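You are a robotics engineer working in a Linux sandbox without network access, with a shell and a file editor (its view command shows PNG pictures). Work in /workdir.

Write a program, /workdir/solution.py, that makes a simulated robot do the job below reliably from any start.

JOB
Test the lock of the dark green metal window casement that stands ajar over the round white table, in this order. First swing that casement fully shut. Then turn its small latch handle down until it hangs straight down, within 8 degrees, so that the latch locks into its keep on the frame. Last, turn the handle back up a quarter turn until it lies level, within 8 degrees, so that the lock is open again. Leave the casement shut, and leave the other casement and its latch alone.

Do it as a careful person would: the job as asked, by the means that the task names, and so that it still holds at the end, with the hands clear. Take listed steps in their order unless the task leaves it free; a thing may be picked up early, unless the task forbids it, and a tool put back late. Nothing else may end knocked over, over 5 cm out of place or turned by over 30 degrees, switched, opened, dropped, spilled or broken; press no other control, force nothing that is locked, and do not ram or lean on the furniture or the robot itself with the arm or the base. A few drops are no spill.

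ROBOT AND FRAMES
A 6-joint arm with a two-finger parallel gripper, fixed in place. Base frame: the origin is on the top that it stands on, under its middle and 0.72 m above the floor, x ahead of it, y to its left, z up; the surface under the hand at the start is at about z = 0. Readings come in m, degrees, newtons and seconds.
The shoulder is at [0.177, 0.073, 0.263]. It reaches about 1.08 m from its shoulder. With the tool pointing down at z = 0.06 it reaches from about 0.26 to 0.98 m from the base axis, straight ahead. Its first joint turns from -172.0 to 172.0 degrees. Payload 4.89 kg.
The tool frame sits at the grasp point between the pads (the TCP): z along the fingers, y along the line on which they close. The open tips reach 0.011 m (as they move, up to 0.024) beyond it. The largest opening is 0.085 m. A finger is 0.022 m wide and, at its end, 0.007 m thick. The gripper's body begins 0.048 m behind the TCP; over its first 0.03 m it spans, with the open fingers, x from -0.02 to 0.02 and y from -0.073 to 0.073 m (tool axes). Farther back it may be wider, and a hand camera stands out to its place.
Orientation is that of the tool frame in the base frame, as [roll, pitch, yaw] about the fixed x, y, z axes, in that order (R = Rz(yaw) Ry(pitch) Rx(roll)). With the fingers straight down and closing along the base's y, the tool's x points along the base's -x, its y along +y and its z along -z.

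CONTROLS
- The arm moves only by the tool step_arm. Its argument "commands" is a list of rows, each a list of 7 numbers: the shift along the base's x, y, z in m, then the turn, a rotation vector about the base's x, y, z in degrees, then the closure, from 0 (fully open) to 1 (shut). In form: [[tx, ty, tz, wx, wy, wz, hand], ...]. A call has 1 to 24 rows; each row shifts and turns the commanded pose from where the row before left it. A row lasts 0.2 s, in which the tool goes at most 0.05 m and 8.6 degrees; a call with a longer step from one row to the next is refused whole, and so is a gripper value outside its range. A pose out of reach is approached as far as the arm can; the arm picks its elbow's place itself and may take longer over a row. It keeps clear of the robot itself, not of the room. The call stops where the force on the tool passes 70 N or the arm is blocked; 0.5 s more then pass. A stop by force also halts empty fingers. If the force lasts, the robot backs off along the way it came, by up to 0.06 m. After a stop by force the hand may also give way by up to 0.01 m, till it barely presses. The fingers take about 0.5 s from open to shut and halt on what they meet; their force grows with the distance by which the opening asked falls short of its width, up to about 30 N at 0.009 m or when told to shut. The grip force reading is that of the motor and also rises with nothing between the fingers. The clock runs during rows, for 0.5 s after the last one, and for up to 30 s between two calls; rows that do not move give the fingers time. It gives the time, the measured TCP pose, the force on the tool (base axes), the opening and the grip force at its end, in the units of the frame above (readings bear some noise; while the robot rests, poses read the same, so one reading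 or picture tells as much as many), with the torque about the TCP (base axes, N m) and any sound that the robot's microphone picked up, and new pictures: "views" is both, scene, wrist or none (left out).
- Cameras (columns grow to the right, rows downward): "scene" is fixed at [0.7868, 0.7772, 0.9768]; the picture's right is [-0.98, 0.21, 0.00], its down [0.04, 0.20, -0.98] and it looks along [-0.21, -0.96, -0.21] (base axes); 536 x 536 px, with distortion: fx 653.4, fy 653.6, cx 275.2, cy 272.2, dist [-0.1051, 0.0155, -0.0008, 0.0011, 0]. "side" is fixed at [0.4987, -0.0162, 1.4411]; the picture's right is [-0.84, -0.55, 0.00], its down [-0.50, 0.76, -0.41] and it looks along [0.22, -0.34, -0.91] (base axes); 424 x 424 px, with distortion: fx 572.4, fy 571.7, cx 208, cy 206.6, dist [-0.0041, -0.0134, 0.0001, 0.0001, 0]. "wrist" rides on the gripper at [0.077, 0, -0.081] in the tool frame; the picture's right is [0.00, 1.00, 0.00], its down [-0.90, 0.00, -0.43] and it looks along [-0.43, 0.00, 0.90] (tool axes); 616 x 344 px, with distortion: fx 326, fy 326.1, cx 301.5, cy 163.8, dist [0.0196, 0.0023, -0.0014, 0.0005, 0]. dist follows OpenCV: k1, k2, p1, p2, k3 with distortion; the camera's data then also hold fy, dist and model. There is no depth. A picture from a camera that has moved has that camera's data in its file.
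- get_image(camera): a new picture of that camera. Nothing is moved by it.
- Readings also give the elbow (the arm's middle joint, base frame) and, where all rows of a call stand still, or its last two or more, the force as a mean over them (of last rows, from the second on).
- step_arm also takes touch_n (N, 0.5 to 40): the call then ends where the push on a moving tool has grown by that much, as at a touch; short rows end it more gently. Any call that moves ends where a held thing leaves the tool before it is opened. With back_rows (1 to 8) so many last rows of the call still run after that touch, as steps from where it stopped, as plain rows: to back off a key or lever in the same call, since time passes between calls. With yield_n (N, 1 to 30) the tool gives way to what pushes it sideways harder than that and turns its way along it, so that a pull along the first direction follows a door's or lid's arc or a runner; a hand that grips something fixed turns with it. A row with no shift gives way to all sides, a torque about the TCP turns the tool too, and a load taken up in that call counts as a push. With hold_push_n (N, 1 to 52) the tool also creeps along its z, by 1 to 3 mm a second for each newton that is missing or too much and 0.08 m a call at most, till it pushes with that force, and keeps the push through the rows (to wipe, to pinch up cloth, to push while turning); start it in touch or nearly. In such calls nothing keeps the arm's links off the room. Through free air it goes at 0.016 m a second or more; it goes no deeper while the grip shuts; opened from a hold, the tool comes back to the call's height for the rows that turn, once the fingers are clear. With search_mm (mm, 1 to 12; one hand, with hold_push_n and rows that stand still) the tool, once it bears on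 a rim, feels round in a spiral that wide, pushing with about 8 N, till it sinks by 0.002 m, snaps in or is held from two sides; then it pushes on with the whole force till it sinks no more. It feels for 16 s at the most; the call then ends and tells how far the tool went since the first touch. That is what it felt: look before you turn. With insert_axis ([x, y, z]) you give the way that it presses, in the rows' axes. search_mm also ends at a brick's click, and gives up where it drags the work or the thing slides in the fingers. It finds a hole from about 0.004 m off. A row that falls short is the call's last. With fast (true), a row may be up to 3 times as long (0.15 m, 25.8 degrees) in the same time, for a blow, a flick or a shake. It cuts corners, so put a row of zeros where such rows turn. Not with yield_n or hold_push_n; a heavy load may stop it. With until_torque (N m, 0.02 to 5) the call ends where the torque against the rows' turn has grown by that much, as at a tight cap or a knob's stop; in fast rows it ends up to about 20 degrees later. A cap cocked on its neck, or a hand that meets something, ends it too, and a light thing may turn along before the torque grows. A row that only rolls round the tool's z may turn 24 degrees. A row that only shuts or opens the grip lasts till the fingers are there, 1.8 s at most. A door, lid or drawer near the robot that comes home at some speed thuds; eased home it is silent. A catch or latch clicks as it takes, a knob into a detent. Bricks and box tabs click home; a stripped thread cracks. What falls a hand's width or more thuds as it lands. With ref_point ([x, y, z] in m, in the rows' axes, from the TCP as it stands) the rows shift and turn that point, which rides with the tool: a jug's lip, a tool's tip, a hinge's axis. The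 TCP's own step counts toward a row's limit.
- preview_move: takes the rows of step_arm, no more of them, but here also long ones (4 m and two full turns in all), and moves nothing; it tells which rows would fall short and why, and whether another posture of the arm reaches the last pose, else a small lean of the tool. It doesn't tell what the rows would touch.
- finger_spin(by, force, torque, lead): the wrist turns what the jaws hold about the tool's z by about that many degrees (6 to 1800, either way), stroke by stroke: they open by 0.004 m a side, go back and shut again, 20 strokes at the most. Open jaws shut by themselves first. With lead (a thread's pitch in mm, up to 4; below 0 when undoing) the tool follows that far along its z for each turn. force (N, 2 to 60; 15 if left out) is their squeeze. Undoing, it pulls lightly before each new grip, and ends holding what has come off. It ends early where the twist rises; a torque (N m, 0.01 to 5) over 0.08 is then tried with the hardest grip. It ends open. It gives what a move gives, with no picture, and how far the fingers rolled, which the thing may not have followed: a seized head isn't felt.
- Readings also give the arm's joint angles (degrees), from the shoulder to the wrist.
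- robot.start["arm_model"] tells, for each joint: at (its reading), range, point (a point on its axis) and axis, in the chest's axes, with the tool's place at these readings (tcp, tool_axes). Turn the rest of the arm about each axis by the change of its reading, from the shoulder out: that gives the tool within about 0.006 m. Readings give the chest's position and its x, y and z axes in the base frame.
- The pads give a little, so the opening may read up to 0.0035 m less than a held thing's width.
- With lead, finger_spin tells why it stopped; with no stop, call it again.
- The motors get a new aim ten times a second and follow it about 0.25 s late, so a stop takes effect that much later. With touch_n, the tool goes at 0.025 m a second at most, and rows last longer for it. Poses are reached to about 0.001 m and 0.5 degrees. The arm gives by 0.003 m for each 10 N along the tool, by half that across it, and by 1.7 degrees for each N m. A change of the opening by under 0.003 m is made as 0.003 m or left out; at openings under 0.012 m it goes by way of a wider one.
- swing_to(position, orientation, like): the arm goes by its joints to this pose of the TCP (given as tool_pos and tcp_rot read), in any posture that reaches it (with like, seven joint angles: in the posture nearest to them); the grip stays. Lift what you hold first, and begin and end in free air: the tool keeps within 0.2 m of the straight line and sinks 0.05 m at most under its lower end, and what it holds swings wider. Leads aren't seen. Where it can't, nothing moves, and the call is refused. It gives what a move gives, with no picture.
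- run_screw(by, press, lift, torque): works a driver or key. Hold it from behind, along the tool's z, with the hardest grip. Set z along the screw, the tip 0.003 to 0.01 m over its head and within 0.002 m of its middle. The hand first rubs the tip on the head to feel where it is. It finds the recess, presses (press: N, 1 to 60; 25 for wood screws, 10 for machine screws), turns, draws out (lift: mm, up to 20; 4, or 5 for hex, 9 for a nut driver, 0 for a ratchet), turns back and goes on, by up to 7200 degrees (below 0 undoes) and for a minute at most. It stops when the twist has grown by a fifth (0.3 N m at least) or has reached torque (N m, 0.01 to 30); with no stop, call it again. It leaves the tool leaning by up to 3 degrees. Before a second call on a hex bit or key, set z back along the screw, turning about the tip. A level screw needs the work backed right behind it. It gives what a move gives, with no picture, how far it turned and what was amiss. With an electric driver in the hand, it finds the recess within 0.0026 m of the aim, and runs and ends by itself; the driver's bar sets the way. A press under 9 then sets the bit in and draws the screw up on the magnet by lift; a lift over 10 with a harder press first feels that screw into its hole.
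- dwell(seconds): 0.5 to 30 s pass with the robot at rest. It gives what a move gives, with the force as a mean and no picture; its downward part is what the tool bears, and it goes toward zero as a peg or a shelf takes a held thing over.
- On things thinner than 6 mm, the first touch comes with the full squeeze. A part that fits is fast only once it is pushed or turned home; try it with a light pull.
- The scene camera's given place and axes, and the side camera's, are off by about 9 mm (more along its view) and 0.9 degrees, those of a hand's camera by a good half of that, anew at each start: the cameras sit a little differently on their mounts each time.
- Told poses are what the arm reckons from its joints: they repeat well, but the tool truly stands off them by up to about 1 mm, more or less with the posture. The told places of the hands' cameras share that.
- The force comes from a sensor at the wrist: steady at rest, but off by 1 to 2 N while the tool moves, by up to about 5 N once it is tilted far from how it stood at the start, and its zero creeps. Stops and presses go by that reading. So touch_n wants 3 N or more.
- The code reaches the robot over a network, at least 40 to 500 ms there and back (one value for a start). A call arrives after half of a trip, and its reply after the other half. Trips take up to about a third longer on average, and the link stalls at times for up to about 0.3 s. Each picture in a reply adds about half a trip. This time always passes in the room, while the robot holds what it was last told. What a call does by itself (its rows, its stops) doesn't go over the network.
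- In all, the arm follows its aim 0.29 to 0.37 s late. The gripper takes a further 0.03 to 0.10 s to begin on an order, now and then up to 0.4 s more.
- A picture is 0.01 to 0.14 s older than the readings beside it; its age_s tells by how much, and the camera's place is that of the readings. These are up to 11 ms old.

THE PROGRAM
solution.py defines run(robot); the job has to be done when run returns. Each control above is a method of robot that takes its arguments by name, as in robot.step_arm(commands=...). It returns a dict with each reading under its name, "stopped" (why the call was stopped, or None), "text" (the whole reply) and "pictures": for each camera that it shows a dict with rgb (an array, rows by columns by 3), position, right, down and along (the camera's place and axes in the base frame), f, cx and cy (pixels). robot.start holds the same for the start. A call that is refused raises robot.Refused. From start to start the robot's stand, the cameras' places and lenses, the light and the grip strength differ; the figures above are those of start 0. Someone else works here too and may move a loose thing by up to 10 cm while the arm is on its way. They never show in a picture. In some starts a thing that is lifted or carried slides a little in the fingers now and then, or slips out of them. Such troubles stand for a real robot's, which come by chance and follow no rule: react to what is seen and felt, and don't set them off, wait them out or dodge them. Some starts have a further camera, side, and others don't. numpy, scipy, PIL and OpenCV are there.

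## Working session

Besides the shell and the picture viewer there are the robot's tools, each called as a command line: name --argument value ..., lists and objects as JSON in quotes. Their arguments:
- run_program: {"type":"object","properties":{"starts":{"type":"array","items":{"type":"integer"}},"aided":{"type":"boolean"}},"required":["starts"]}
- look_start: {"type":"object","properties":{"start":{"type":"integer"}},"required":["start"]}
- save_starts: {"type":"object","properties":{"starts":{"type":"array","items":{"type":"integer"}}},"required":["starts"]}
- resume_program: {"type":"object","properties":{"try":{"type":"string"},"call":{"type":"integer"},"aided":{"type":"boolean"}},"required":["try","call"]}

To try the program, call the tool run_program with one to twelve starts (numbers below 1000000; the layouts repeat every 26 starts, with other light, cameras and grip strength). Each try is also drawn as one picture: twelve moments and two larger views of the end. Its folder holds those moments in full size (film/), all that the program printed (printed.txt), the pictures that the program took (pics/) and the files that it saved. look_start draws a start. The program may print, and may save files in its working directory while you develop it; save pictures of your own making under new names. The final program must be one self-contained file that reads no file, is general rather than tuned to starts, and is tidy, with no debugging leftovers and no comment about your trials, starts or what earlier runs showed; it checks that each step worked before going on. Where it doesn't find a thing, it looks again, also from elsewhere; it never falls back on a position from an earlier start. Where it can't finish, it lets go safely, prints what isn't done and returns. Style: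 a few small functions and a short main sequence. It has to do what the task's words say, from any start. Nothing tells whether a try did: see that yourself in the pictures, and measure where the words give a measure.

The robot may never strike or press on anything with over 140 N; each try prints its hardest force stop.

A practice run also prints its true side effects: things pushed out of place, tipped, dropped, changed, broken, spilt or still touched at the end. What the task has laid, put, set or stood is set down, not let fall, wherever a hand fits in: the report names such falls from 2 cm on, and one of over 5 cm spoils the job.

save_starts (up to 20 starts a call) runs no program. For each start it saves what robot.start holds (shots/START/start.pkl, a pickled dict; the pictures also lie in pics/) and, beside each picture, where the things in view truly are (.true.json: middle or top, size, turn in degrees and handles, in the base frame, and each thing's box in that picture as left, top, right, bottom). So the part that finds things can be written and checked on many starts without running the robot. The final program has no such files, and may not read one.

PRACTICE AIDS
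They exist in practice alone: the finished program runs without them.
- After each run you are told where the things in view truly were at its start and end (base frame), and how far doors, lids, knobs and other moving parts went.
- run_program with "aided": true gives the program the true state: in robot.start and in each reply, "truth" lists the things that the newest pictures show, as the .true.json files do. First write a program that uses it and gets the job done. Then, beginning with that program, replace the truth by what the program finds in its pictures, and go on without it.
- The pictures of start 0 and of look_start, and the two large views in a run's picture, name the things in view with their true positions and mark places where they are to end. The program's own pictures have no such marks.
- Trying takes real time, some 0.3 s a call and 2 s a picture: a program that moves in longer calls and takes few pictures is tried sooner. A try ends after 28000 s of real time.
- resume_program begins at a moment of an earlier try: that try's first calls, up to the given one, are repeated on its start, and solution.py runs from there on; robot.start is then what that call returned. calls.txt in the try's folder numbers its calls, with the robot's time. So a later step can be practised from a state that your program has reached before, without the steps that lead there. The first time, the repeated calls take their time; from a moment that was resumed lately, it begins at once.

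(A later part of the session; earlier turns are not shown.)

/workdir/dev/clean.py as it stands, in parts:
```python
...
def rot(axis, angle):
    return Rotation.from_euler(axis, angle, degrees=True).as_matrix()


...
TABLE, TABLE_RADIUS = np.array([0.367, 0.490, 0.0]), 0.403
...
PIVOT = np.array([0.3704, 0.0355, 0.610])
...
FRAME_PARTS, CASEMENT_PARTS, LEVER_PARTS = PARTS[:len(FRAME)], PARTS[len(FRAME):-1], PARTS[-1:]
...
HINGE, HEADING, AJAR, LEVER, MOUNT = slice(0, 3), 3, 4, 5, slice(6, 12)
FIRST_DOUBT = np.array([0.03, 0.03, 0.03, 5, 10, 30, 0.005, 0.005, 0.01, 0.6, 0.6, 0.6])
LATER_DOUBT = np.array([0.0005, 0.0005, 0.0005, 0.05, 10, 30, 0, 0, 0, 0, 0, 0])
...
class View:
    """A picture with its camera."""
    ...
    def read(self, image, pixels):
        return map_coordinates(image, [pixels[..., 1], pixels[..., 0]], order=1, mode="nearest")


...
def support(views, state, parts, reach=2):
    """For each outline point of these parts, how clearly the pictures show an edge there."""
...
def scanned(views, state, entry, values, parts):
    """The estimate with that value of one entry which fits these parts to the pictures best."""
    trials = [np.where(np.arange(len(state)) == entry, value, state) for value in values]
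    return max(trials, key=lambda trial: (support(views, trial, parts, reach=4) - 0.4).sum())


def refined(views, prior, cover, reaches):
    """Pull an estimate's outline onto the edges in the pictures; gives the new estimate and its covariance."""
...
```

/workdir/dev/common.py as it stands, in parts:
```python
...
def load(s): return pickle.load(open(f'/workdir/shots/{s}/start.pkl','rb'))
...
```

```bash
cd /workdir; ls; ls dev runs; cat dev/clean.py
```

```text
dev
pics
runs
shots
solution.py
start0
dev:
a.txt
b.txt
base.py
build.py
clean.py
coarse.py
col.py
common.py
dims.json
eng.py
ex1.py
ex2.py
kin.py
mk.sh
r1.py
r2.py
r3.py
r4.py
rect.py
s1.py
s2.py
s3.py
s4.py
s5.py
t1.py
t2.py
t3.py
tab.py
tc.py
tf.py
v1.py
vision_only.py
wrap.py

runs:
003_start0
006_start2
007_start216789
007_start28
007_start41
008_start41
009_start19
009_start216789
009_start41
010_start1004
010_start15
010_start16
010_start19
010_start21
010_start28
010_start32
010_start40
010_start41
010_start5
010_start50007
010_start7
011_start7
012_start19
012_start216789
012_start28
012_start32
012_start41
012_start7
"""Shut the ajar window casement, lock its latch and unlock it again.

The window's frame of reference has its origin on the casement's hinge line, level with
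the table top: x along the wall towards the free edge, y into the room, z up.
Lengths are in metres, angles in degrees.
"""
import cv2
import numpy as np
from scipy.ndimage import map_coordinates
from scipy.spatial.transform import Rotation


class Failed(Exception):
    """A step could not be done."""


def rot(axis, angle):
    return Rotation.from_euler(axis, angle, degrees=True).as_matrix()


def unit(v):
    return v / (np.linalg.norm(v, axis=-1, keepdims=True) + 1e-12)


def dot(a, b):
    return (a * b).sum(-1, keepdims=True)


# ---------------------------------------------------------------- shape of the window

def box(x0, x1, y0, y1, z0, z1):
    """A prism, given as the corners of one end and then those of the other."""
    return np.array([[x, y, z] for z in (z0, z1) for x, y in ((x0, y0), (x1, y0), (x1, y1), (x0, y1))])


def rod(a, b, radius):
    """A round prism from a to b."""
    along = unit(np.subtract(b, a))
    side = unit(np.cross(along, [1, 0, 0]))
    turns = np.radians(np.arange(0, 360, 22.5))[:, None]
    ring = radius * (np.cos(turns) * side + np.sin(turns) * np.cross(along, side))
    return np.vstack([a + ring, b + ring])


TABLE, TABLE_RADIUS = np.array([0.367, 0.490, 0.0]), 0.403
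PULL, PULL_RADIUS = np.array([0.3704, 0.028, 0.695]), 0.005
PIVOT = np.array([0.3704, 0.0355, 0.610])
LEVER_LENGTH, LEVER_RADIUS = 0.085, 0.0055
FRAME_BARS = [box(0.3815, 0.4154, -0.0614, -0.0344, 0.0, 1.25),
              box(0.41, 0.79, -0.0605, -0.0361, 0.2928, 0.3168),
              box(0.41, 0.79, -0.0605, -0.0361, 0.6082, 0.6317),
              box(0.41, 0.79, -0.0605, -0.0361, 0.9190, 0.9423)]
OTHER_BARS = [box(0.795, 0.849, -0.061, -0.013, 0.0, 1.25),
              box(0.85, 1.21, -0.023, -0.008, 0.610, 0.630),
              box(0.85, 1.21, -0.023, -0.008, 0.921, 0.940)]
CASEMENT_BARS = [box(0.3624, 0.3784, -0.0222, -0.0134, 0.0, 1.25),
                 box(0.0, 0.3616, -0.0227, -0.0078, 0.6100, 0.6298),
                 box(0.0, 0.3616, -0.0227, -0.0078, 0.9207, 0.9398)]
FRAME = FRAME_BARS + [box(0.3884, 0.4144, 0.0124, 0.0171, 0.5980, 0.6219),
                      box(0.4114, 0.4144, -0.0344, 0.0124, 0.6000, 0.6200)]
CASEMENT = CASEMENT_BARS + [rod(PULL - [0, 0, 0.045], PULL + [0, 0, 0.045], PULL_RADIUS)] + [
    rod(PULL + [0, -0.042, z], PULL + [0, -0.01, z], PULL_RADIUS) for z in (-0.055, 0.055)]
LATCH = [rod([0, -0.049, 0], [0, 0.0042, 0], 0.0069),
         box(0.0, 0.0327, -0.0312, -0.0254, -0.0057, 0.0057),
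         rod([0, 0, 0], [0, 0, -LEVER_LENGTH], LEVER_RADIUS)]
PARTS = range(len(FRAME + CASEMENT + LATCH))
FRAME_PARTS, CASEMENT_PARTS, LEVER_PARTS = PARTS[:len(FRAME)], PARTS[len(FRAME):-1], PARTS[-1:]

# An estimate is one vector: the hinge's place, the wall's heading, how far the casement is ajar,
# the lever's angle (0 hanging, 90 level) and how the wrist camera sits off its told mount.
HINGE, HEADING, AJAR, LEVER, MOUNT = slice(0, 3), 3, 4, 5, slice(6, 12)
FIRST_DOUBT = np.array([0.03, 0.03, 0.03, 5, 10, 30, 0.005, 0.005, 0.01, 0.6, 0.6, 0.6])
LATER_DOUBT = np.array([0.0005, 0.0005, 0.0005, 0.05, 10, 30, 0, 0, 0, 0, 0, 0])


def placed(state):
    """The window's prisms in the base frame; the lever comes last."""
    wall, leaf = rot("z", state[HEADING]), rot("z", state[HEADING] + state[AJAR])
    lever = rot("y", state[LEVER])
    moving = CASEMENT + [part @ lever.T + PIVOT for part in LATCH]
    return [part @ wall.T + state[HINGE] for part in FRAME] + [part @ leaf.T + state[HINGE] for part in moving]


def faces(prism):
    """Outward normals and offsets of a prism's sides and two ends."""
    k = len(prism) // 2
    length = prism[k] - prism[0]
    normals = np.vstack([np.cross(np.roll(prism[:k], -1, 0) - prism[:k], length), -length, length])
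    return normals, dot(normals, prism[[*range(k), 0, k]])[:, 0]


def outline(prism, eye):
    """Pairs of corners that bound the prism as seen from eye."""
    k = len(prism) // 2
    normals, offsets = faces(prism)
    front = normals @ eye > offsets
    return ([(i, i + k) for i in range(k) if front[i] != front[(i - 1) % k]]
            + [(i + end * k, (i + 1) % k + end * k) for i in range(k) for end in (0, 1) if front[i] != front[k + end]])


def hits(prism, eye, rays):
    """Which rays from eye meet the prism."""
    normals, offsets = faces(prism)
    slopes = rays @ normals.T + 1e-18
    ranges = (offsets - normals @ eye) / slopes
    return np.where(slopes < 0, ranges, 0).max(1) < np.where(slopes > 0, ranges, np.inf).min(1)


# ---------------------------------------------------------------- pictures

class View:
    """A picture with its camera."""

    def __init__(self, reply, name):
        self.camera, self.on_wrist = reply["pictures"][name], name == "wrist"
        self.rgb = cv2.GaussianBlur(np.asarray(self.camera["rgb"], np.float32), (0, 0), 0.7)
        self.axes = Rotation.from_matrix(np.array([self.camera[k] for k in ("right", "down", "along")]).T)

    def pose(self, mount):
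        return (self.camera["position"] + self.axes.apply(mount[:3]),
                (self.axes * Rotation.from_rotvec(mount[3:], degrees=True)).as_matrix())

    def project(self, points, mount=np.zeros(6)):
        """The pixels of base-frame points, and whether they lie in the picture and off the open fingers."""
        cam, (eye, axes) = self.camera, self.pose(mount)
        local = (points - eye) @ axes
        x, y = np.moveaxis(local[..., :2] / np.maximum(local[..., 2:], 1e-3), -1, 0)
        k1, k2, p1, p2, k3 = cam.get("dist", np.zeros(5))
        r2 = x * x + y * y
        gain = 1 + r2 * (k1 + r2 * (k2 + r2 * k3))
        col = cam["cx"] + cam["f"] * (x * gain + 2 * p1 * x * y + p2 * (r2 + 2 * x * x))
        row = cam["cy"] + cam.get("fy", cam["f"]) * (y * gain + 2 * p2 * x * y + p1 * (r2 + 2 * y * y))
        height, width = self.rgb.shape[:2]
        seen = (local[..., 2] > 0.05) & (r2 < 1.5) & (col > 4) & (col < width - 5) & (row > 4) & (row < height - 5)
        if self.on_wrist:
            seen &= (y < 0.15) | (abs(x) < 0.31)
        return np.stack([col, row], -1), seen

    def read(self, image, pixels):
        return map_coordinates(image, [pixels[..., 1], pixels[..., 0]], order=1, mode="nearest")


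# ---------------------------------------------------------------- rough search

def find_table(views):
    """The middle of the round white table, and by how much of a rim it leads over any other place."""
    turns = np.radians(np.arange(0, 360, 5))
    ring = np.c_[np.cos(turns), np.sin(turns), 0 * turns]
    middles = np.mgrid[-1.4:1.4:0.02, -1.4:1.4:0.02, 0:1].reshape(3, -1).T
    shares = 0
    for view in views:
        white = view.rgb.min(2) / np.percentile(view.rgb.min(2), 98)
        inner, seen_inner = view.project(middles[:, None] + (TABLE_RADIUS - 0.02) * ring)
        outer, seen_outer = view.project(middles[:, None] + (TABLE_RADIUS + 0.02) * ring)
        inner, outer = view.read(white, inner), view.read(white, outer)
        shares += (seen_inner & seen_outer & (inner > 0.65) & (outer < 0.65 * inner)).mean(1)
    best = middles[shares.argmax()]
    return best, shares.max() - shares[np.linalg.norm(middles - best, axis=1) > 0.15].max()


def bar_maps(view, count=12):
    """For each direction in the picture, at half size: how much each place looks like a dark green bar."""
    logs = np.log(view.rgb[::2, ::2] + 8)
    cues = np.dstack([-logs[..., 2] / 0.25, (logs[..., 1] - logs[..., 0]) / 0.05])
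    y, x = np.mgrid[-9:10, -9:10]
    maps = []
    for turn in np.arange(count) * np.pi / count:
        c, s, best = np.cos(turn), np.sin(turn), 0
        for half in (1, 2, 4, 6):
            kernel = np.exp(-0.5 * ((x * c + y * s) / 4.5) ** 2 - 2 * ((y * c - x * s) / half) ** 2)
            middle = cv2.filter2D(cues, -1, kernel / kernel.sum())
            flanks = [cv2.warpAffine(middle, np.array([[1, 0, -s * d], [0, 1, c * d]]), cues.shape[1::-1],
                                     borderMode=cv2.BORDER_REPLICATE) for d in (-2.2 * half, 2.2 * half)]
            best = np.maximum(best, (middle - np.maximum(*flanks)).min(2))
        maps.append(cv2.GaussianBlur(cv2.dilate(np.minimum(best, 1), np.ones((5, 5))), (0, 0), 2) - 0.2)
    return np.array(maps)


def bar_score(view, maps, bars, hinges, headings):
    """How well the picture shows these bars, for each hinge place and heading."""
    turned, score = rot("z", headings[:, None]).transpose(0, 2, 1), 0
    for bar in bars:
        half = np.ptp(bar, axis=0) / 2
        half[half < half.max()] = 0
        line = bar.mean(0) + np.outer(np.linspace(-1, 1, int(half.max() / 0.04) + 2), half)
        pixels, seen = view.project(hinges[:, None] + line @ turned)
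        seen, steps = seen[:, 1:] & seen[:, :-1], np.diff(pixels, axis=1)
        col, row = np.where(seen[..., None], (pixels[:, 1:] + pixels[:, :-1]) / 4, 0).astype(int).transpose(2, 0, 1)
        turn = np.rint(np.arctan2(steps[..., 1], steps[..., 0]) * len(maps) / np.pi).astype(int) % len(maps)
        score += np.where(seen, maps[turn, row, col] * np.linalg.norm(steps, axis=2), 0).sum(1) / view.camera["f"]
    return score


def window_guesses(views, table, count=4):
    """The likeliest poses of the window beside the table, each with another heading."""
    grid = np.mgrid[-0.06:0.061:0.012, -0.06:0.061:0.012, 0:1, -180:180:1.5].reshape(4, -1).T
    walls = rot("z", grid[:, 3:])
    hinges = table + grid[:, :3] - walls @ TABLE
    robot_in_room = dot(walls[:, :, 1], hinges)[:, 0] < -0.15
    hinges, headings, slack = hinges[robot_in_room], grid[robot_in_room, 3], grid[robot_in_room, :2]
    maps = [bar_maps(view) for view in views]

    def score(bars, ajar):
        return sum(bar_score(view, m, bars, hinges, headings + ajar) for view, m in zip(views, maps))

    angles = np.arange(0, 51, 2.5)
    scores = np.array([score(CASEMENT_BARS, ajar) for ajar in angles])
    scores += score(FRAME_BARS + OTHER_BARS, 0) - 60 * (slack ** 2).sum(1)
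    for _ in range(count):
        angle, best = np.unravel_index(scores.argmax(), scores.shape)
        yield np.r_[hinges[best], headings[best], angles[angle], 45, np.zeros(6)]
        scores[:, abs((headings - headings[best] + 180) % 360 - 180) < 4] = -np.inf


# ---------------------------------------------------------------- fine fit

def edge_samples(view, state):
    """Points of the window's outline with open background beside them: their part, the corners
    that they lie between, their share of the way, their pixels and outward normals."""
    parts, (eye, _) = placed(state), view.pose(state[MOUNT])
    corners, rows, first = np.vstack(parts), [], 0
    for index, part in enumerate(parts):
        for a, b in outline(part, eye):
            count = round(np.linalg.norm(part[b] - part[a]) / (0.003 if index in LEVER_PARTS else 0.008))
            rows += [(index, first + a, first + b, (i + 0.5) / count) for i in range(count)]
        first += len(part)
    (index, a, b), share = np.array(rows)[:, :3].astype(int).T, np.array(rows)[:, 3:]
    along = corners[b] - corners[a]
    points = corners[a] + share * along
    rays = unit(points - eye)
    outward = unit(np.cross(rays, along))
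    outward *= np.sign(dot(outward, eye - np.array([part.mean(0) for part in parts])[index]))
    pixels, ok = view.project(points, state[MOUNT])
    normals = unit(view.project(points + 1e-4 * along, state[MOUNT])[0] - pixels) @ [[0, 1], [-1, 0]]
    normals *= np.sign(dot(normals, view.project(points + 1e-4 * outward, state[MOUNT])[0] - pixels))
    for part in parts:
        for gap in (0.7, 3):
            ok[ok] = ~hits(part, eye, rays[ok] + outward[ok] * gap / view.camera["f"])
    return [column[ok] for column in (index, a, b, share, pixels, normals)]


def edge_offsets(view, pixels, normals, reach):
    """How far out along each normal the picture steps from dark to light, and how clearly (0 to 1)."""
    out, aside = np.arange(-reach - 1.5, reach + 1.6, 0.5), np.arange(-2, 3)
    spots = (pixels[:, None, None] + out[:, None, None] * normals[:, None, None]
             + aside[:, None] * (normals @ [[0, 1], [-1, 0]])[:, None, None])
    profiles = view.read(view.rgb[..., 2], spots).mean(2)
    rises = (profiles[:, 4:] - profiles[:, :-4]) / (profiles.mean(1, keepdims=True) + 10)
    out = out[2:-2]
    peak = (rises * np.exp(-0.5 * (out / reach) ** 2))[:, 1:-1].argmax(1) + 1
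    before, top, after = (rises[np.arange(len(peak)), peak + k] for k in (-1, 0, 1))
    offsets = out[peak] + np.clip(0.25 * (before - after) / np.minimum(before - 2 * top + after, -1e-6), -0.5, 0.5)
    return offsets, np.clip((top - 0.04) / 0.12, 0, 1) * (abs(offsets) < reach)


def support(views, state, parts, reach=2):
    """For each outline point of these parts, how clearly the pictures show an edge there."""
    found = []
    for view in views:
        index, _, _, _, pixels, normals = edge_samples(view, state)
        found.append(edge_offsets(view, pixels, normals, reach)[1][np.isin(index, parts)])
    return np.concatenate(found)


def borne_out(views, state, *groups):
    """Whether the pictures show most of the outline of each group of parts where the estimate has it."""
    found = [support(views, state, parts) for parts in groups]
    return all(clear.sum() > max(25, 0.7 * len(clear)) for clear in found)


def scanned(views, state, entry, values, parts):
    """The estimate with that value of one entry which fits these parts to the pictures best."""
    trials = [np.where(np.arange(len(state)) == entry, value, state) for value in values]
    return max(trials, key=lambda trial: (support(views, trial, parts, reach=4) - 0.4).sum())


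def refined(views, prior, cover, reaches):
    """Pull an estimate's outline onto the edges in the pictures; gives the new estimate and its covariance."""
    state, nudges = prior, 1e-5 * np.eye(len(prior))
    for reach in reaches:
        shapes = [(np.vstack(placed(trial)), trial[MOUNT]) for trial in state + nudges]
        rows = []
        for view in views:
            _, a, b, share, pixels, normals = edge_samples(view, state)
            moved = [view.project(c[a] + share * (c[b] - c[a]), mount)[0] - pixels for c, mount in shapes]
            rows.append((np.hstack([dot(m, normals) / 1e-5 for m in moved]), *edge_offsets(view, pixels, normals, reach)))
        slopes, offsets, clear = map(np.concatenate, zip(*rows))
        step, trust = np.zeros(len(state)), np.linalg.inv(cover)
        for width in np.geomspace(reach, reach / 4, 6):
            weighted = slopes.T * 0.2 * clear / (1 + ((slopes @ step - offsets) / width) ** 2)
            fitted = np.linalg.inv(weighted @ slopes + trust)
            step = fitted @ (weighted @ offsets + trust @ (prior - state))
        state = state + step
    return state, fitted


# ---------------------------------------------------------------- the arm

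FULL_GAP = 0.085
RAISED = [10, 0, 12, 22, 90]            # all joints but the first and last, with the hand drawn in, pointing down
SIDEWAYS = [0, 0, 100, 190, 115, 90]    # all joints but the first, with the hand drawn in and level


def difference(start, end):
    """The shift and the rotation vector from one pose, a position and a matrix, to another."""
    return np.r_[end[0] - start[0], Rotation.from_matrix(end[1] @ start[1].T).as_rotvec(degrees=True)]


def size(step):
    return np.linalg.norm(step.reshape(2, 3), axis=1)


class Arm:
    """The robot with its last readings."""

    def __init__(self, robot):
        self.robot, self.reply, self.closure = robot, robot.start, 0.0
        self.model, self.chest = robot.start["arm_model"], np.array(robot.start["chest position"])

    def pose(self):
        return np.array(self.reply["tool_pos"]), rot("xyz", self.reply["tcp_rot"])

    def joints(self):
        return np.array(self.reply["joint angles"])

    def chain(self, joints):
        """The tool's pose at these joint angles, and a point on each joint's axis with its direction."""
        turn, shift, points, axes = np.eye(3), self.chest, [], []
        for point, axis, change in zip(self.model["point"], self.model["axis"], joints - self.model["at"]):
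            points.append(turn @ point + shift)
            axes.append(turn @ axis)
            turn = Rotation.from_rotvec(axes[-1] * change, degrees=True).as_matrix() @ turn
            shift = points[-1] - turn @ point
        return (turn @ self.model["tcp"] + shift, turn @ np.transpose(self.model["tool_axes"])), points, axes

    def solve(self, pose, joints):
        """The joint angles near the given ones that reach a pose."""
        for _ in range(200):
            now, points, axes = self.chain(joints)
            error = difference(now, pose)
            if (size(error) < [1e-4, 0.01]).all():
                return joints
            slopes = np.hstack([np.radians(np.cross(axes, now[0] - points)), axes]).T
            change = np.linalg.lstsq(slopes, error, rcond=None)[0]
            joints = np.clip(joints + change * min(1, 8 / abs(change).max()), *np.transpose(self.model["range"]))
        raise Failed("the arm does not reach the place")

    def follow(self, poses, **options):
        """Move straight from pose to pose; gives the reason if the tool does not get through."""
        track = [self.pose()]
        for end in poses:
            start, step = track[-1], difference(track[-1], end)
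            for share in np.linspace(0, 1, int((size(step) / [0.045, 8]).max()) + 2)[1:]:
                track.append((start[0] + share * step[:3],
                              Rotation.from_rotvec(share * step[3:], degrees=True).as_matrix() @ start[1]))
        for first in range(0, len(track) - 1, 24):
            leg = track[first:first + 25]
            rows = [[*difference(start, end).tolist(), self.closure] for start, end in zip(leg, leg[1:])]
            self.reply = self.robot.step_arm(commands=rows, **options)
            if self.reply["stopped"] or (size(difference(self.pose(), leg[-1])) > [0.007, 3]).any():
                return self.reply["stopped"] or "it fell short"
        return None

    def swing(self, *postures, strict=True):
        """Move through free air, turning the joints evenly from posture to posture."""
        poses = [self.chain(joints)[0] for start, end in zip([self.joints(), *postures], postures)
                 for joints in np.linspace(start, end, int(abs(end - start).max() / 5) + 2)[1:]]
        hitch = self.follow(poses)
        if hitch and (strict or self.reply["stopped"]):
            raise Failed(f"the arm was held up ({hitch})")

    def go(self, pose, strict=True):
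        self.swing(self.solve(pose, self.joints()), strict=strict)

    def face(self, bearing):
        """Draw the hand in and up, then turn the whole arm to that bearing."""
        joints = self.joints()
        self.swing(np.r_[joints[0], RAISED, joints[-1]], np.r_[bearing, RAISED, 0])

    def back_off(self, distance):
        position, turn = self.pose()
        self.follow([(position - distance * turn[:, 2], turn)])

    def set_gap(self, gap):
        self.closure = max(0.0, 1 - gap / FULL_GAP)
        self.reply = self.robot.step_arm(commands=[[0, 0, 0, 0, 0, 0, self.closure]])

    def look(self, pose=None):
        """A wrist picture from here, or from as near to that pose as the arm gets."""
        if pose is not None:
            self.go(pose, strict=False)
        return View(self.robot.get_image(camera="wrist"), "wrist")


# ---------------------------------------------------------------- looking

FACING = np.array([[1, 0, 0], [0, 0, -1], [0, 1, 0]])   # the tool's axes when it points square at the window
CAMERA_PLACE, CAMERA_TILT = np.array([0.077, 0, -0.081]), 25.5

# Places for the wrist camera, each with its pan, dip and roll. TABLE_SPOTS are reckoned from the
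# table's middle with x away from the robot, the others in the window's frame.
TABLE_SPOTS = [((-0.21, 0.0, 0.68), 25, 0, 0), ((-0.07, 0.0, 0.74), 8, 15, -30), ((-0.17, -0.02, 0.58), 20, 0, 40)]
CLEAR_SPOT = ((0.22, 0.40, 0.63), 18, 0, 0)
NEAR_SPOTS = [[((0.33, 0.23, 0.68), 8, 20, -30), ((0.46, 0.225, 0.57), -3, 0, 0), ((0.28, 0.23, 0.53), 20, -15, 30)],
              [((0.30, 0.24, 0.66), 15, 15, 60), ((0.46, 0.25, 0.62), -2, 10, 0), ((0.34, 0.23, 0.52), 5, -20, 0)]]


def viewpoint(eye, pan, dip, roll):
    """The tool's pose that puts the wrist camera there."""
    turn = rot("ZX", [pan, dip]) @ FACING @ rot("ZY", [roll, CAMERA_TILT])
    return eye - turn @ CAMERA_PLACE, turn


def at_window(state, pose, ajar=0):
    """A pose in the window's frame, swung about the hinge by that angle, in the base frame."""
    turn = rot("z", state[HEADING] + ajar)
    return state[HINGE] + turn @ pose[0], turn @ pose[1]


def locate_table(arm):
    """The table's middle; the arm turns and looks about until the pictures leave no doubt."""
    views = [View(arm.robot.start, name) for name in arm.robot.start["pictures"]]
    bearings = [0, 55, -55, 110]
    while True:
        table, lead = find_table(views)
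        if lead > (0.2 if bearings else 0.1):
            return table
        if not bearings:
            raise Failed("the table was not found")
        arm.face(bearings.pop(0))
        views.append(arm.look())


def locate_window(arm, table):
    """The window's estimate and its covariance, from the free air over the table's near side."""
    ahead = np.degrees(np.arctan2(table[1], table[0]))
    arm.face(ahead)
    arm.swing(np.r_[ahead, SIDEWAYS])
    for aside, rise in ((0, 0), (10, 0.07), (35, 0), (60, 0.07)):
        views = [arm.look(viewpoint(table + rot("z", ahead) @ eye + [0, 0, rise], ahead + aside + pan, dip, roll))
                 for eye, pan, dip, roll in TABLE_SPOTS]
        for guess in window_guesses(views, table):
            state, cover = refined(views, guess, np.diag(FIRST_DOUBT ** 2), (14, 14, 14, 8, 4, 2))
            if borne_out(views, state, FRAME_PARTS, CASEMENT_PARTS):
                return state, cover
    raise Failed("the window was not found")


def inspected(arm, state, cover):
    """The estimate and its covariance, brought up to date by a close look at the casement and its latch."""
    arm.set_gap(FULL_GAP)
    views = [arm.look(at_window(state, viewpoint(*CLEAR_SPOT)))]
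    state = scanned(views, state, AJAR, np.arange(0, 41), CASEMENT_PARTS)
    for spots in NEAR_SPOTS:
        views += [arm.look(at_window(state, viewpoint(*spot), state[AJAR])) for spot in spots]
        guess = scanned(views, state, LEVER, np.arange(0, 91, 3), LEVER_PARTS)
        fit, fitted = refined(views, guess, cover + np.diag(LATER_DOUBT ** 2), (8, 4, 2, 2))
        if borne_out(views, fit, FRAME_PARTS, CASEMENT_PARTS, LEVER_PARTS):
            return fit, fitted
    raise Failed("the latch could not be made out")


# ---------------------------------------------------------------- the job

HANGING, LEVEL = 0, 90
AJAR_LEEWAY, LEVER_LEEWAY = 0.4, 4
BOLT_CLEAR = 50         # with the lever below this angle, the bolt meets the keep's front and holds the casement ajar
FINGERTIP = 0.024       # how far the shut fingers reach beyond the tool's point
LEVER_HOLD = 0.057      # how far from its pivot the lever is held


def pushing(state, ajar, back=0.0):
    """The tool's pose with the shut fingertips on the casement's pull, the casement being at that angle."""
    turn = FACING @ rot("y", 22)
    return at_window(state, (PULL - (PULL_RADIUS + FINGERTIP + back) * turn[:, 2], turn), ajar)


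def holding(state, lever, back=0.0):
    """The tool's pose with a finger on either side of the lever at that angle, leaning towards the robot."""
    turn = rot("y", np.clip(lever, HANGING, LEVEL)) @ FACING @ rot("ZXY", [90, 16, 15])
    point = PIVOT + rot("y", lever) @ [0, 0, -LEVER_HOLD]
    return at_window(state, (point - (0.005 + back) * turn[:, 2], turn), state[AJAR])


def sweep(arm, pose_at, start, near, beyond):
    """Carry a part along its arc, slowly from near its stop on, until the stop is felt."""
    if not arm.follow([pose_at(angle) for angle in np.linspace(start, near, 21)], touch_n=12):
        arm.follow([pose_at(angle) for angle in np.linspace(near, beyond, 21)], touch_n=7)


def push_casement(arm, state):
    start = max(state[AJAR], 0) + 4
    arm.set_gap(0)
    arm.go(pushing(state, start, back=0.03))
    sweep(arm, lambda ajar: pushing(state, ajar), start, 2, -2)
    arm.back_off(0.07)


def turn_lever(arm, state, goal):
    """Turn the lever between loosely closed fingers, which leave it free to keep to its own arc."""
    start, way = state[LEVER], 1 if goal == LEVEL else -1
    arm.set_gap(0.043)
    arm.go(holding(state, start, back=0.07))
    if not arm.follow([holding(state, start)], touch_n=7):
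        arm.set_gap(2 * LEVER_RADIUS + 0.006)
        sweep(arm, lambda lever: holding(state, lever), start, goal - 3 * way, goal + 10 * way)
        arm.set_gap(0.043)
    arm.back_off(0.07)


def bring_about(arm, state, cover, goal):
    """Work and look again until the casement is seen shut, with the lever at its goal if there is one."""
    for attempt in range(5):
        if state[AJAR] <= AJAR_LEEWAY and goal is not None:
            turn_lever(arm, state, goal)
        elif attempt and state[AJAR] > 1 and state[LEVER] < BOLT_CLEAR:
            turn_lever(arm, state, LEVEL)
        else:
            push_casement(arm, state)
        state, cover = inspected(arm, state, cover)
        if state[AJAR] <= AJAR_LEEWAY and (goal is None or abs(state[LEVER] - goal) <= LEVER_LEEWAY):
            return state, cover
    raise Failed(f"the casement stays {state[AJAR]:.1f} degrees ajar with its lever at {state[LEVER]:.0f} degrees")


def let_go(arm):
    """Free the fingers and draw back from the window, if the hand is pointing at it."""
    try:
        arm.set_gap(max(0.043, arm.reply["finger_gap"]))
        arm.back_off(0.08)
    except arm.robot.Refused as refusal:
        print(f"The hand could not be drawn back: {refusal}")


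def run(robot):
    arm = Arm(robot)
    steps = [("shut the casement", None), ("lock the latch", HANGING), ("unlock the latch", LEVEL)]
    try:
        state, cover = locate_window(arm, locate_table(arm))
        while steps:
            state, cover = bring_about(arm, state, cover, steps[0][1])
            print(f"Done: {steps.pop(0)[0]} (ajar {state[AJAR]:.1f} degrees, lever {state[LEVER]:.1f} degrees).")
        arm.go(at_window(state, viewpoint(*CLEAR_SPOT)))
    except (Failed, robot.Refused) as trouble:
        let_go(arm)
        print(f"Stopped: {trouble}. Not done: {', '.join(name for name, _ in steps) or 'withdraw the hand'}.")
```

```bash
cd /workdir; cat dev/r4.py; cat dev/wrap.py; cat dev/mk.sh
```

```text
import sys,os,time,pickle,glob; sys.path.insert(0,'/workdir')
from solution import *
from common import load
np.set_printoptions(precision=1,suppress=True,linewidth=200)
V=lambda e:View({'pictures':{'wrist':e['pic']}},'wrist')
G=(FRAME_PARTS,CASEMENT_PARTS,LEVER_PARTS); rng=np.random.default_rng(int(sys.argv[2]))
sup=lambda v,s:[support(v,s,g) for g in G]
for r in sorted(glob.glob('../runs/012_*'))[eval(sys.argv[1])]:
    L=pickle.load(open(r+'/log.pkl','rb')); T=L[0]['T']; V_=[V(e) for e in L[-15:]]; far=V_[:3]; print(r)
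    true=np.r_[T['h'],T['yaw'],19.8,45,np.zeros(6)]; good=[]; bad=[]
    for k in range(40):
        g=true.copy(); dh=rng.normal()*7; g[3]+=dh; g[4]=rng.uniform(0,45); tab=T['h']+rot('z',T['yaw'])@TABLE
        g[:3]=tab-rot('z',g[3])@TABLE+np.r_[rng.normal(size=2)*.03,0]
        st,cov=refined(far,g,np.diag(FIRST_DOUBT**2),(14,14,14,8,4,2))
        piv=st[HINGE]+rot('z',st[3]+st[4])@PIVOT; pt=T['h']+rot('z',T['yaw'])@rot('z',19.8)@PIVOT
        s=[c.mean() if len(c) else 0 for c in sup(far,st)]; ok=borne_out(far,st,*G[:2])
        (good if ok else bad).append([1000*np.linalg.norm(piv-pt),abs(st[3]-T['yaw']),abs(st[4]-19.8),100*s[0],100*s[1],100*min(s[:2])])
        if ok: keep=st,cov
    good,bad=np.array(good),np.array(bad); print('  accepted',len(good),'min',good.min(0),'max',good.max(0)); print('  rejected',len(bad),'min',bad.min(0),'max',bad.max(0))
    st,cov=keep
    for k in range(3):
        v=V_[3+4*k:7+4*k]; st=scanned(v[:1],st,AJAR,np.arange(0,41),CASEMENT_PARTS); a=st[AJAR]; st=scanned(v,st,LEVER,np.arange(0,91,3),LEVER_PARTS)
        st,cov=refined(v,st,cov+np.diag(LATER_DOUBT**2),(8,4,2,2)); print('   scan',a,'ajar %.2f lever %.1f'%(st[4],st[5]),' '.join('%.2f/%d'%(c.mean(),len(c)) for c in sup(v,st)),1000*st[6:9])
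# pictures without the window
d=load(15); v=[View(d,'wrist')]*3
for g in window_guesses(v,np.array([-.5,-.6,0.])):
    st,cov=refined(v,g,np.diag(FIRST_DOUBT**2),(14,14,14,8,4,2)); print('blank',[len(c) for c in sup(v,st)],borne_out(v,st,*G), scanned(v,st,LEVER,[0,3],LEVER_PARTS)[5])


# ---- development wrapper
import pickle, time
np.set_printoptions(precision=2, suppress=True, linewidth=220)
_run, _ft, _fw, _rf = run, find_table, window_guesses, refined
LOG = []; T = {}
def _true(t):
    c = [x for x in t if x['name'] == 'near window casement']; l = [x for x in t if x['name'] == 'near window latch']
    if c and l:
        c, l = c[0], l[0]; p = np.array(c['pivot']); d = np.array(l['pivot']) - p
        yaw = np.degrees(np.arctan2(d[1], d[0])) - np.degrees(np.arctan2(0.0137, 0.3695)) - c['now']
        T.update(h=np.array([p[0], p[1], 0]), yaw=round(yaw / 45) * 45, ajar=c['now'], lever=l['now'])
class Spy:
    def __init__(s, r):
        s.r, s.start, s.Refused = r, dict(r.start), r.Refused; _true(r.start.get('truth', []))
        if NOSIDE: s.start['pictures'] = {k: v for k, v in r.start['pictures'].items() if k != 'side'}
    def step_arm(s, **k):
        r = s.r.step_arm(**k)
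        if 'out of reach' in r['text']: print('  SHORT', r['joint angles'], [l for l in r['text'].split('\n') if 'out of reach' in l])
        if k.get('touch_n', 99) < 10 and len(k['commands']) > 5 or r['stopped']:
            print('  call', len(k['commands']), k.get('touch_n'), 't', r['time'], 'F', rot('z', -T.get('yaw', 0)) @ r['wrist_force'], 'gap', r['finger_gap'], 'q', r['joint angles'], (r['stopped'] or '')[:40], [l for l in r['text'].split('\n') if 'sound' in l or 'click' in l or 'thud' in l])
        return r
    def get_image(s, **k):
        r = s.r.get_image(**k); _true(r.get('truth', [])); LOG.append(dict(pic=r['pictures']['wrist'], T=dict(T))); return r
def find_table(v):
    r = _ft(v); print('table', len(v), r, (r[0] - T['h'] - rot('z', T['yaw']) @ TABLE) * 1000 if T else ''); return r
def _show(tag, st):
    if not T: return print(tag, st[:6])
    piv = st[HINGE] + rot('z', st[3] + st[4]) @ PIVOT; pt = T['h'] + rot('z', T['yaw'] + T['ajar']) @ PIVOT
    print(tag, 'pivot err', 1000 * rot('z', -T['yaw']) @ (piv - pt), 'hinge', 1000 * (st[:3] - T['h']), 'head %.2f ajar %.2f (%.1f) lever %.1f (%.1f)' % (st[3] - T['yaw'], st[4], T['ajar'], st[5], T['lever']), 'mount', 1000 * st[6:9], st[9:])
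def window_guesses(v, t):
    for g in _fw(v, t): _show('rough', g); yield g
def refined(v, *a):
    r = _rf(v, *a); _show('fit %d ' % len(v) + ' '.join('%.2f/%d' % (c.mean(), len(c)) for c in [support(v, r[0], g) for g in (FRAME_PARTS, CASEMENT_PARTS, LEVER_PARTS)]), r[0]); return r
def run(robot):
    try: _run(Spy(robot))
    finally: pickle.dump(LOG, open('log.pkl', 'wb'))
#!/bin/bash
# usage: mk.sh True|False  (hide the side camera)
(cat /workdir/dev/clean.py; echo "NOSIDE = $1"; cat /workdir/dev/wrap.py) > /workdir/solution.py
```

```bash
cd /workdir/dev; nproc; cat > r5.py <<'EOF'
import sys,os,time,pickle,glob; sys.path.insert(0,'/workdir/dev')
os.environ['OMP_NUM_THREADS']='1'; os.environ['OPENBLAS_NUM_THREADS']='1'
from clean import *
cv2.setNumThreads(1)
from multiprocessing import Pool
np.set_printoptions(precision=1,suppress=True,linewidth=200)
V=lambda e:View({'pictures':{'wrist':e['pic']}},'wrist')
G=(FRAME_PARTS,CASEMENT_PARTS,LEVER_PARTS)
sup=lambda v,s:[support(v,s,g) for g in G]
def job(a):
    r,seed=a; rng=np.random.default_rng(seed)
    L=pickle.load(open(r+'/log.pkl','rb')); T=L[0]['T']; V_=[V(e) for e in L[-15:]]; far=V_[:3]
    true=np.r_[T['h'],T['yaw'],19.8,45,np.zeros(6)]; out=[]
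    pt=T['h']+rot('z',T['yaw'])@rot('z',19.8)@PIVOT
    def ev(st):
        piv=st[HINGE]+rot('z',st[3]+st[4])@PIVOT
        s=[c.mean() if len(c) else 0 for c in sup(far,st)]
        return [1000*np.linalg.norm(piv-pt),abs(st[3]-T['yaw']),abs(st[4]-19.8),100*s[0],100*s[1]]
    for k in range(20):
        g=true.copy(); dh=rng.normal()*7; g[3]+=dh; g[4]=rng.uniform(0,45); tab=T['h']+rot('z',T['yaw'])@TABLE
        g[:3]=tab-rot('z',g[3])@TABLE+np.r_[rng.normal(size=2)*.03,0]
        st,cov=refined(far,g,np.diag(FIRST_DOUBT**2),(14,14,14,8,4,2))
        g2=st.copy(); g2[MOUNT]=0; g2[2]=0
        st2,cov=refined(far,g2,np.diag(FIRST_DOUBT**2),(14,14,14,8,4,2))
        out.append(ev(st)+ev(st2))
    return out
if __name__=='__main__':
    runs=sorted(glob.glob('../runs/012_*'))
    with Pool() as p: res=np.array(sum(p.map(job,[(r,10*i+s) for i,r in enumerate(runs) for s in range(3)]),[]))
    np.save('/tmp/r5.npy',res)
    for name,R in (('once',res[:,:5]),('twice',res[:,5:])):
        good=R[:,0]<10
        print(name,'good',good.sum(),'of',len(R),'min sup',R[good,3:].min(0),'max err',R[good,:3].max(0))
        B=R[~good]; B=B[np.argsort(-B[:,3:].min(1))][:10]; print(B)
EOF
time python3 r5.py
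```

```text
2
once good 87 of 360 min sup [90. 57.] max err [7.2 0.9 1.2]
[[48.9  0.1  1.4 70.2 76.2]
 [73.9  1.   2.9 65.9 59.6]
 [40.7  0.6  1.9 59.1 61.7]
 [41.9  0.1  2.7 58.5 58.2]
 [42.9  0.1  2.9 59.7 57. ]
 [38.4  0.1  2.7 64.3 56.8]
 [81.2  1.   5.  55.8 57.9]
 [80.5  1.2  6.  55.8 57.4]
 [81.3  1.1  4.9 55.7 57.1]
 [81.7  1.   4.8 55.7 58.1]]
twice good 104 of 360 min sup [90.1 58. ] max err [7.  0.9 1.1]
[[10.5  0.5  1.3 90.1 62. ]
 [40.4  0.5  2.  59.2 62.3]
 [41.7  0.   2.7 58.9 57.7]
 [41.7  0.   2.7 59.2 57.5]
 [41.6  0.1  2.8 59.1 57.3]
 [38.5  0.1  2.6 64.8 56.9]
 [84.1  0.7  5.9 56.2 56.5]
 [84.2  0.7  6.  56.1 56.1]
 [81.7  0.9  4.8 56.  57.8]
 [81.8  1.   4.8 55.9 57.7]]
real	1m53.767s
user	3m43.843s
sys	0m0.502s
```

```bash
cd /workdir/dev; python3 - <<'EOF'
s=open('r5.py').read()
s=s.replace("""        st,cov=refined(far,g,np.diag(FIRST_DOUBT**2),(14,14,14,8,4,2))
        g2=st.copy(); g2[MOUNT]=0; g2[2]=0
        st2,cov=refined(far,g2,np.diag(FIRST_DOUBT**2),(14,14,14,8,4,2))
""","""        st,cov=refined(far,g,np.diag(FIRST_DOUBT**2),2*(14,14,14,8,4,2))
        g2=scanned(far,st,AJAR,np.arange(0,51),CASEMENT_PARTS)
        st2,cov=refined(far,g2,cov+np.diag(LATER_DOUBT**2),(8,4,2))
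""")
s=s.replace("print(B)","print(B); print('good accepted at .75',(R[good,3:].min(1)>75).sum(), np.sort(R[good,3:].min(1)))")
open('r6.py','w').write(s)
EOF
time python3 r6.py
```

```text
once good 101 of 360 min sup [42.8 22.5] max err [ 9.9 10.6 17.2]
[[68.   1.   2.1 60.6 60. ]
 [74.4  1.   2.6 66.2 59. ]
 [40.8  0.7  1.8 59.  62.1]
 [74.3  1.1  2.7 65.9 58.9]
 [73.9  1.   2.7 66.  58.5]
 [41.9  0.1  2.7 59.  57.8]
 [41.7  0.   2.7 59.2 57.5]
 [68.1  1.   2.1 61.4 57.4]
 [41.5  0.1  2.8 59.2 57.4]
 [38.4  0.1  2.7 64.8 56.7]]
good accepted at .75 99 [22.5 56.2 80.9 83.8 84.2 84.3 84.3 84.4 84.4 84.5 84.5 84.6 84.6 84.6 84.6 84.8 84.8 84.8 85.3 85.6 86.  86.  86.2 86.2 86.2 86.2 86.2 86.2 86.2 86.2 86.2 86.2 86.2 86.2 86.2 86.2 86.2 86.2 86.2
 86.3 86.3 86.3 86.3 86.3 86.3 86.3 86.3 86.3 86.3 86.5 86.6 86.6 87.2 87.2 87.2 87.2 87.2 87.2 87.2 87.2 87.2 87.2 87.2 87.2 87.2 87.2 87.2 87.2 87.2 87.2 87.2 87.2 88.5 88.5 88.5 88.5 88.5 88.5
 88.6 88.6 88.6 88.6 88.6 88.6 88.6 88.6 88.6 88.6 88.6 88.9 88.9 88.9 88.9 88.9 88.9 89.  89.  89.  89.  89.  89. ]
twice good 127 of 360 min sup [73.9 48.7] max err [9.2 1.2 1.4]
[[ 10.3   1.    2.   85.7  68.5]
 [ 17.1   0.4   1.4  81.9  62.6]
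 [ 68.4   1.1   2.   61.3  61.5]
 [ 68.5   1.1   1.9  62.   59.8]
 [ 40.5   0.5   1.9  59.3  62.1]
 [ 74.9   1.1   2.4  67.1  59.3]
 [ 75.    1.1   2.4  67.3  58.7]
 [267.3   0.5  29.   58.5  67.1]
 [265.5   0.3  28.8  58.5  65.8]
 [ 74.6   1.1   2.4  67.   58.4]]
good accepted at .75 117 [48.7 58.8 62.2 62.4 65.  65.7 65.9 66.1 66.2 71.1 80.4 80.6 81.  81.1 82.7 83.6 83.9 83.9 84.  84.1 84.1 84.2 84.2 84.3 84.6 84.6 84.6 84.7 84.8 84.8 84.8 84.8 84.8 84.8 84.8 85.1 85.2 85.2 85.3
 85.5 85.6 85.9 85.9 86.2 86.2 86.2 86.2 86.2 86.2 86.2 86.2 86.2 86.2 86.2 86.2 86.2 86.2 86.2 86.2 86.2 86.3 86.3 86.3 86.3 86.3 86.3 86.3 86.3 86.3 86.3 86.5 86.5 86.5 86.6 87.1 87.2 87.2 87.2
 87.2 87.2 87.2 87.2 87.2 87.2 87.2 87.2 87.2 87.2 87.2 87.2 87.2 87.2 87.2 87.2 87.2 87.2 87.2 87.6 88.5 88.5 88.5 88.5 88.5 88.5 88.5 88.6 88.6 88.6 88.6 88.6 88.6 88.6 88.6 88.6 88.6 88.9 88.9
 88.9 88.9 88.9 88.9 88.9 88.9 88.9 88.9 89.  89. ]
real	7m0.681s
user	13m47.248s
sys	0m0.669s
```

```bash
cd /workdir; python3 - <<'EOF'
p='dev/clean.py'; s=open(p).read()
s=s.replace("np.diag(FIRST_DOUBT ** 2), (14, 14, 14, 8, 4, 2))","np.diag(FIRST_DOUBT ** 2), 2 * (14, 14, 14, 8, 4, 2))")
s=s.replace("max(25, 0.7 * len(clear))","max(25, 0.73 * len(clear))")
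open(p,'w').write(s)
EOF
bash dev/mk.sh False; python3 -m pyflakes dev/clean.py 2>&1 | head; awk 'length>120{print FILENAME": "FNR": "length}' dev/clean.py; python3 -c "import solution"
```

```text
python3.13: No module named pyflakes
dev/clean.py: 286: 122
```

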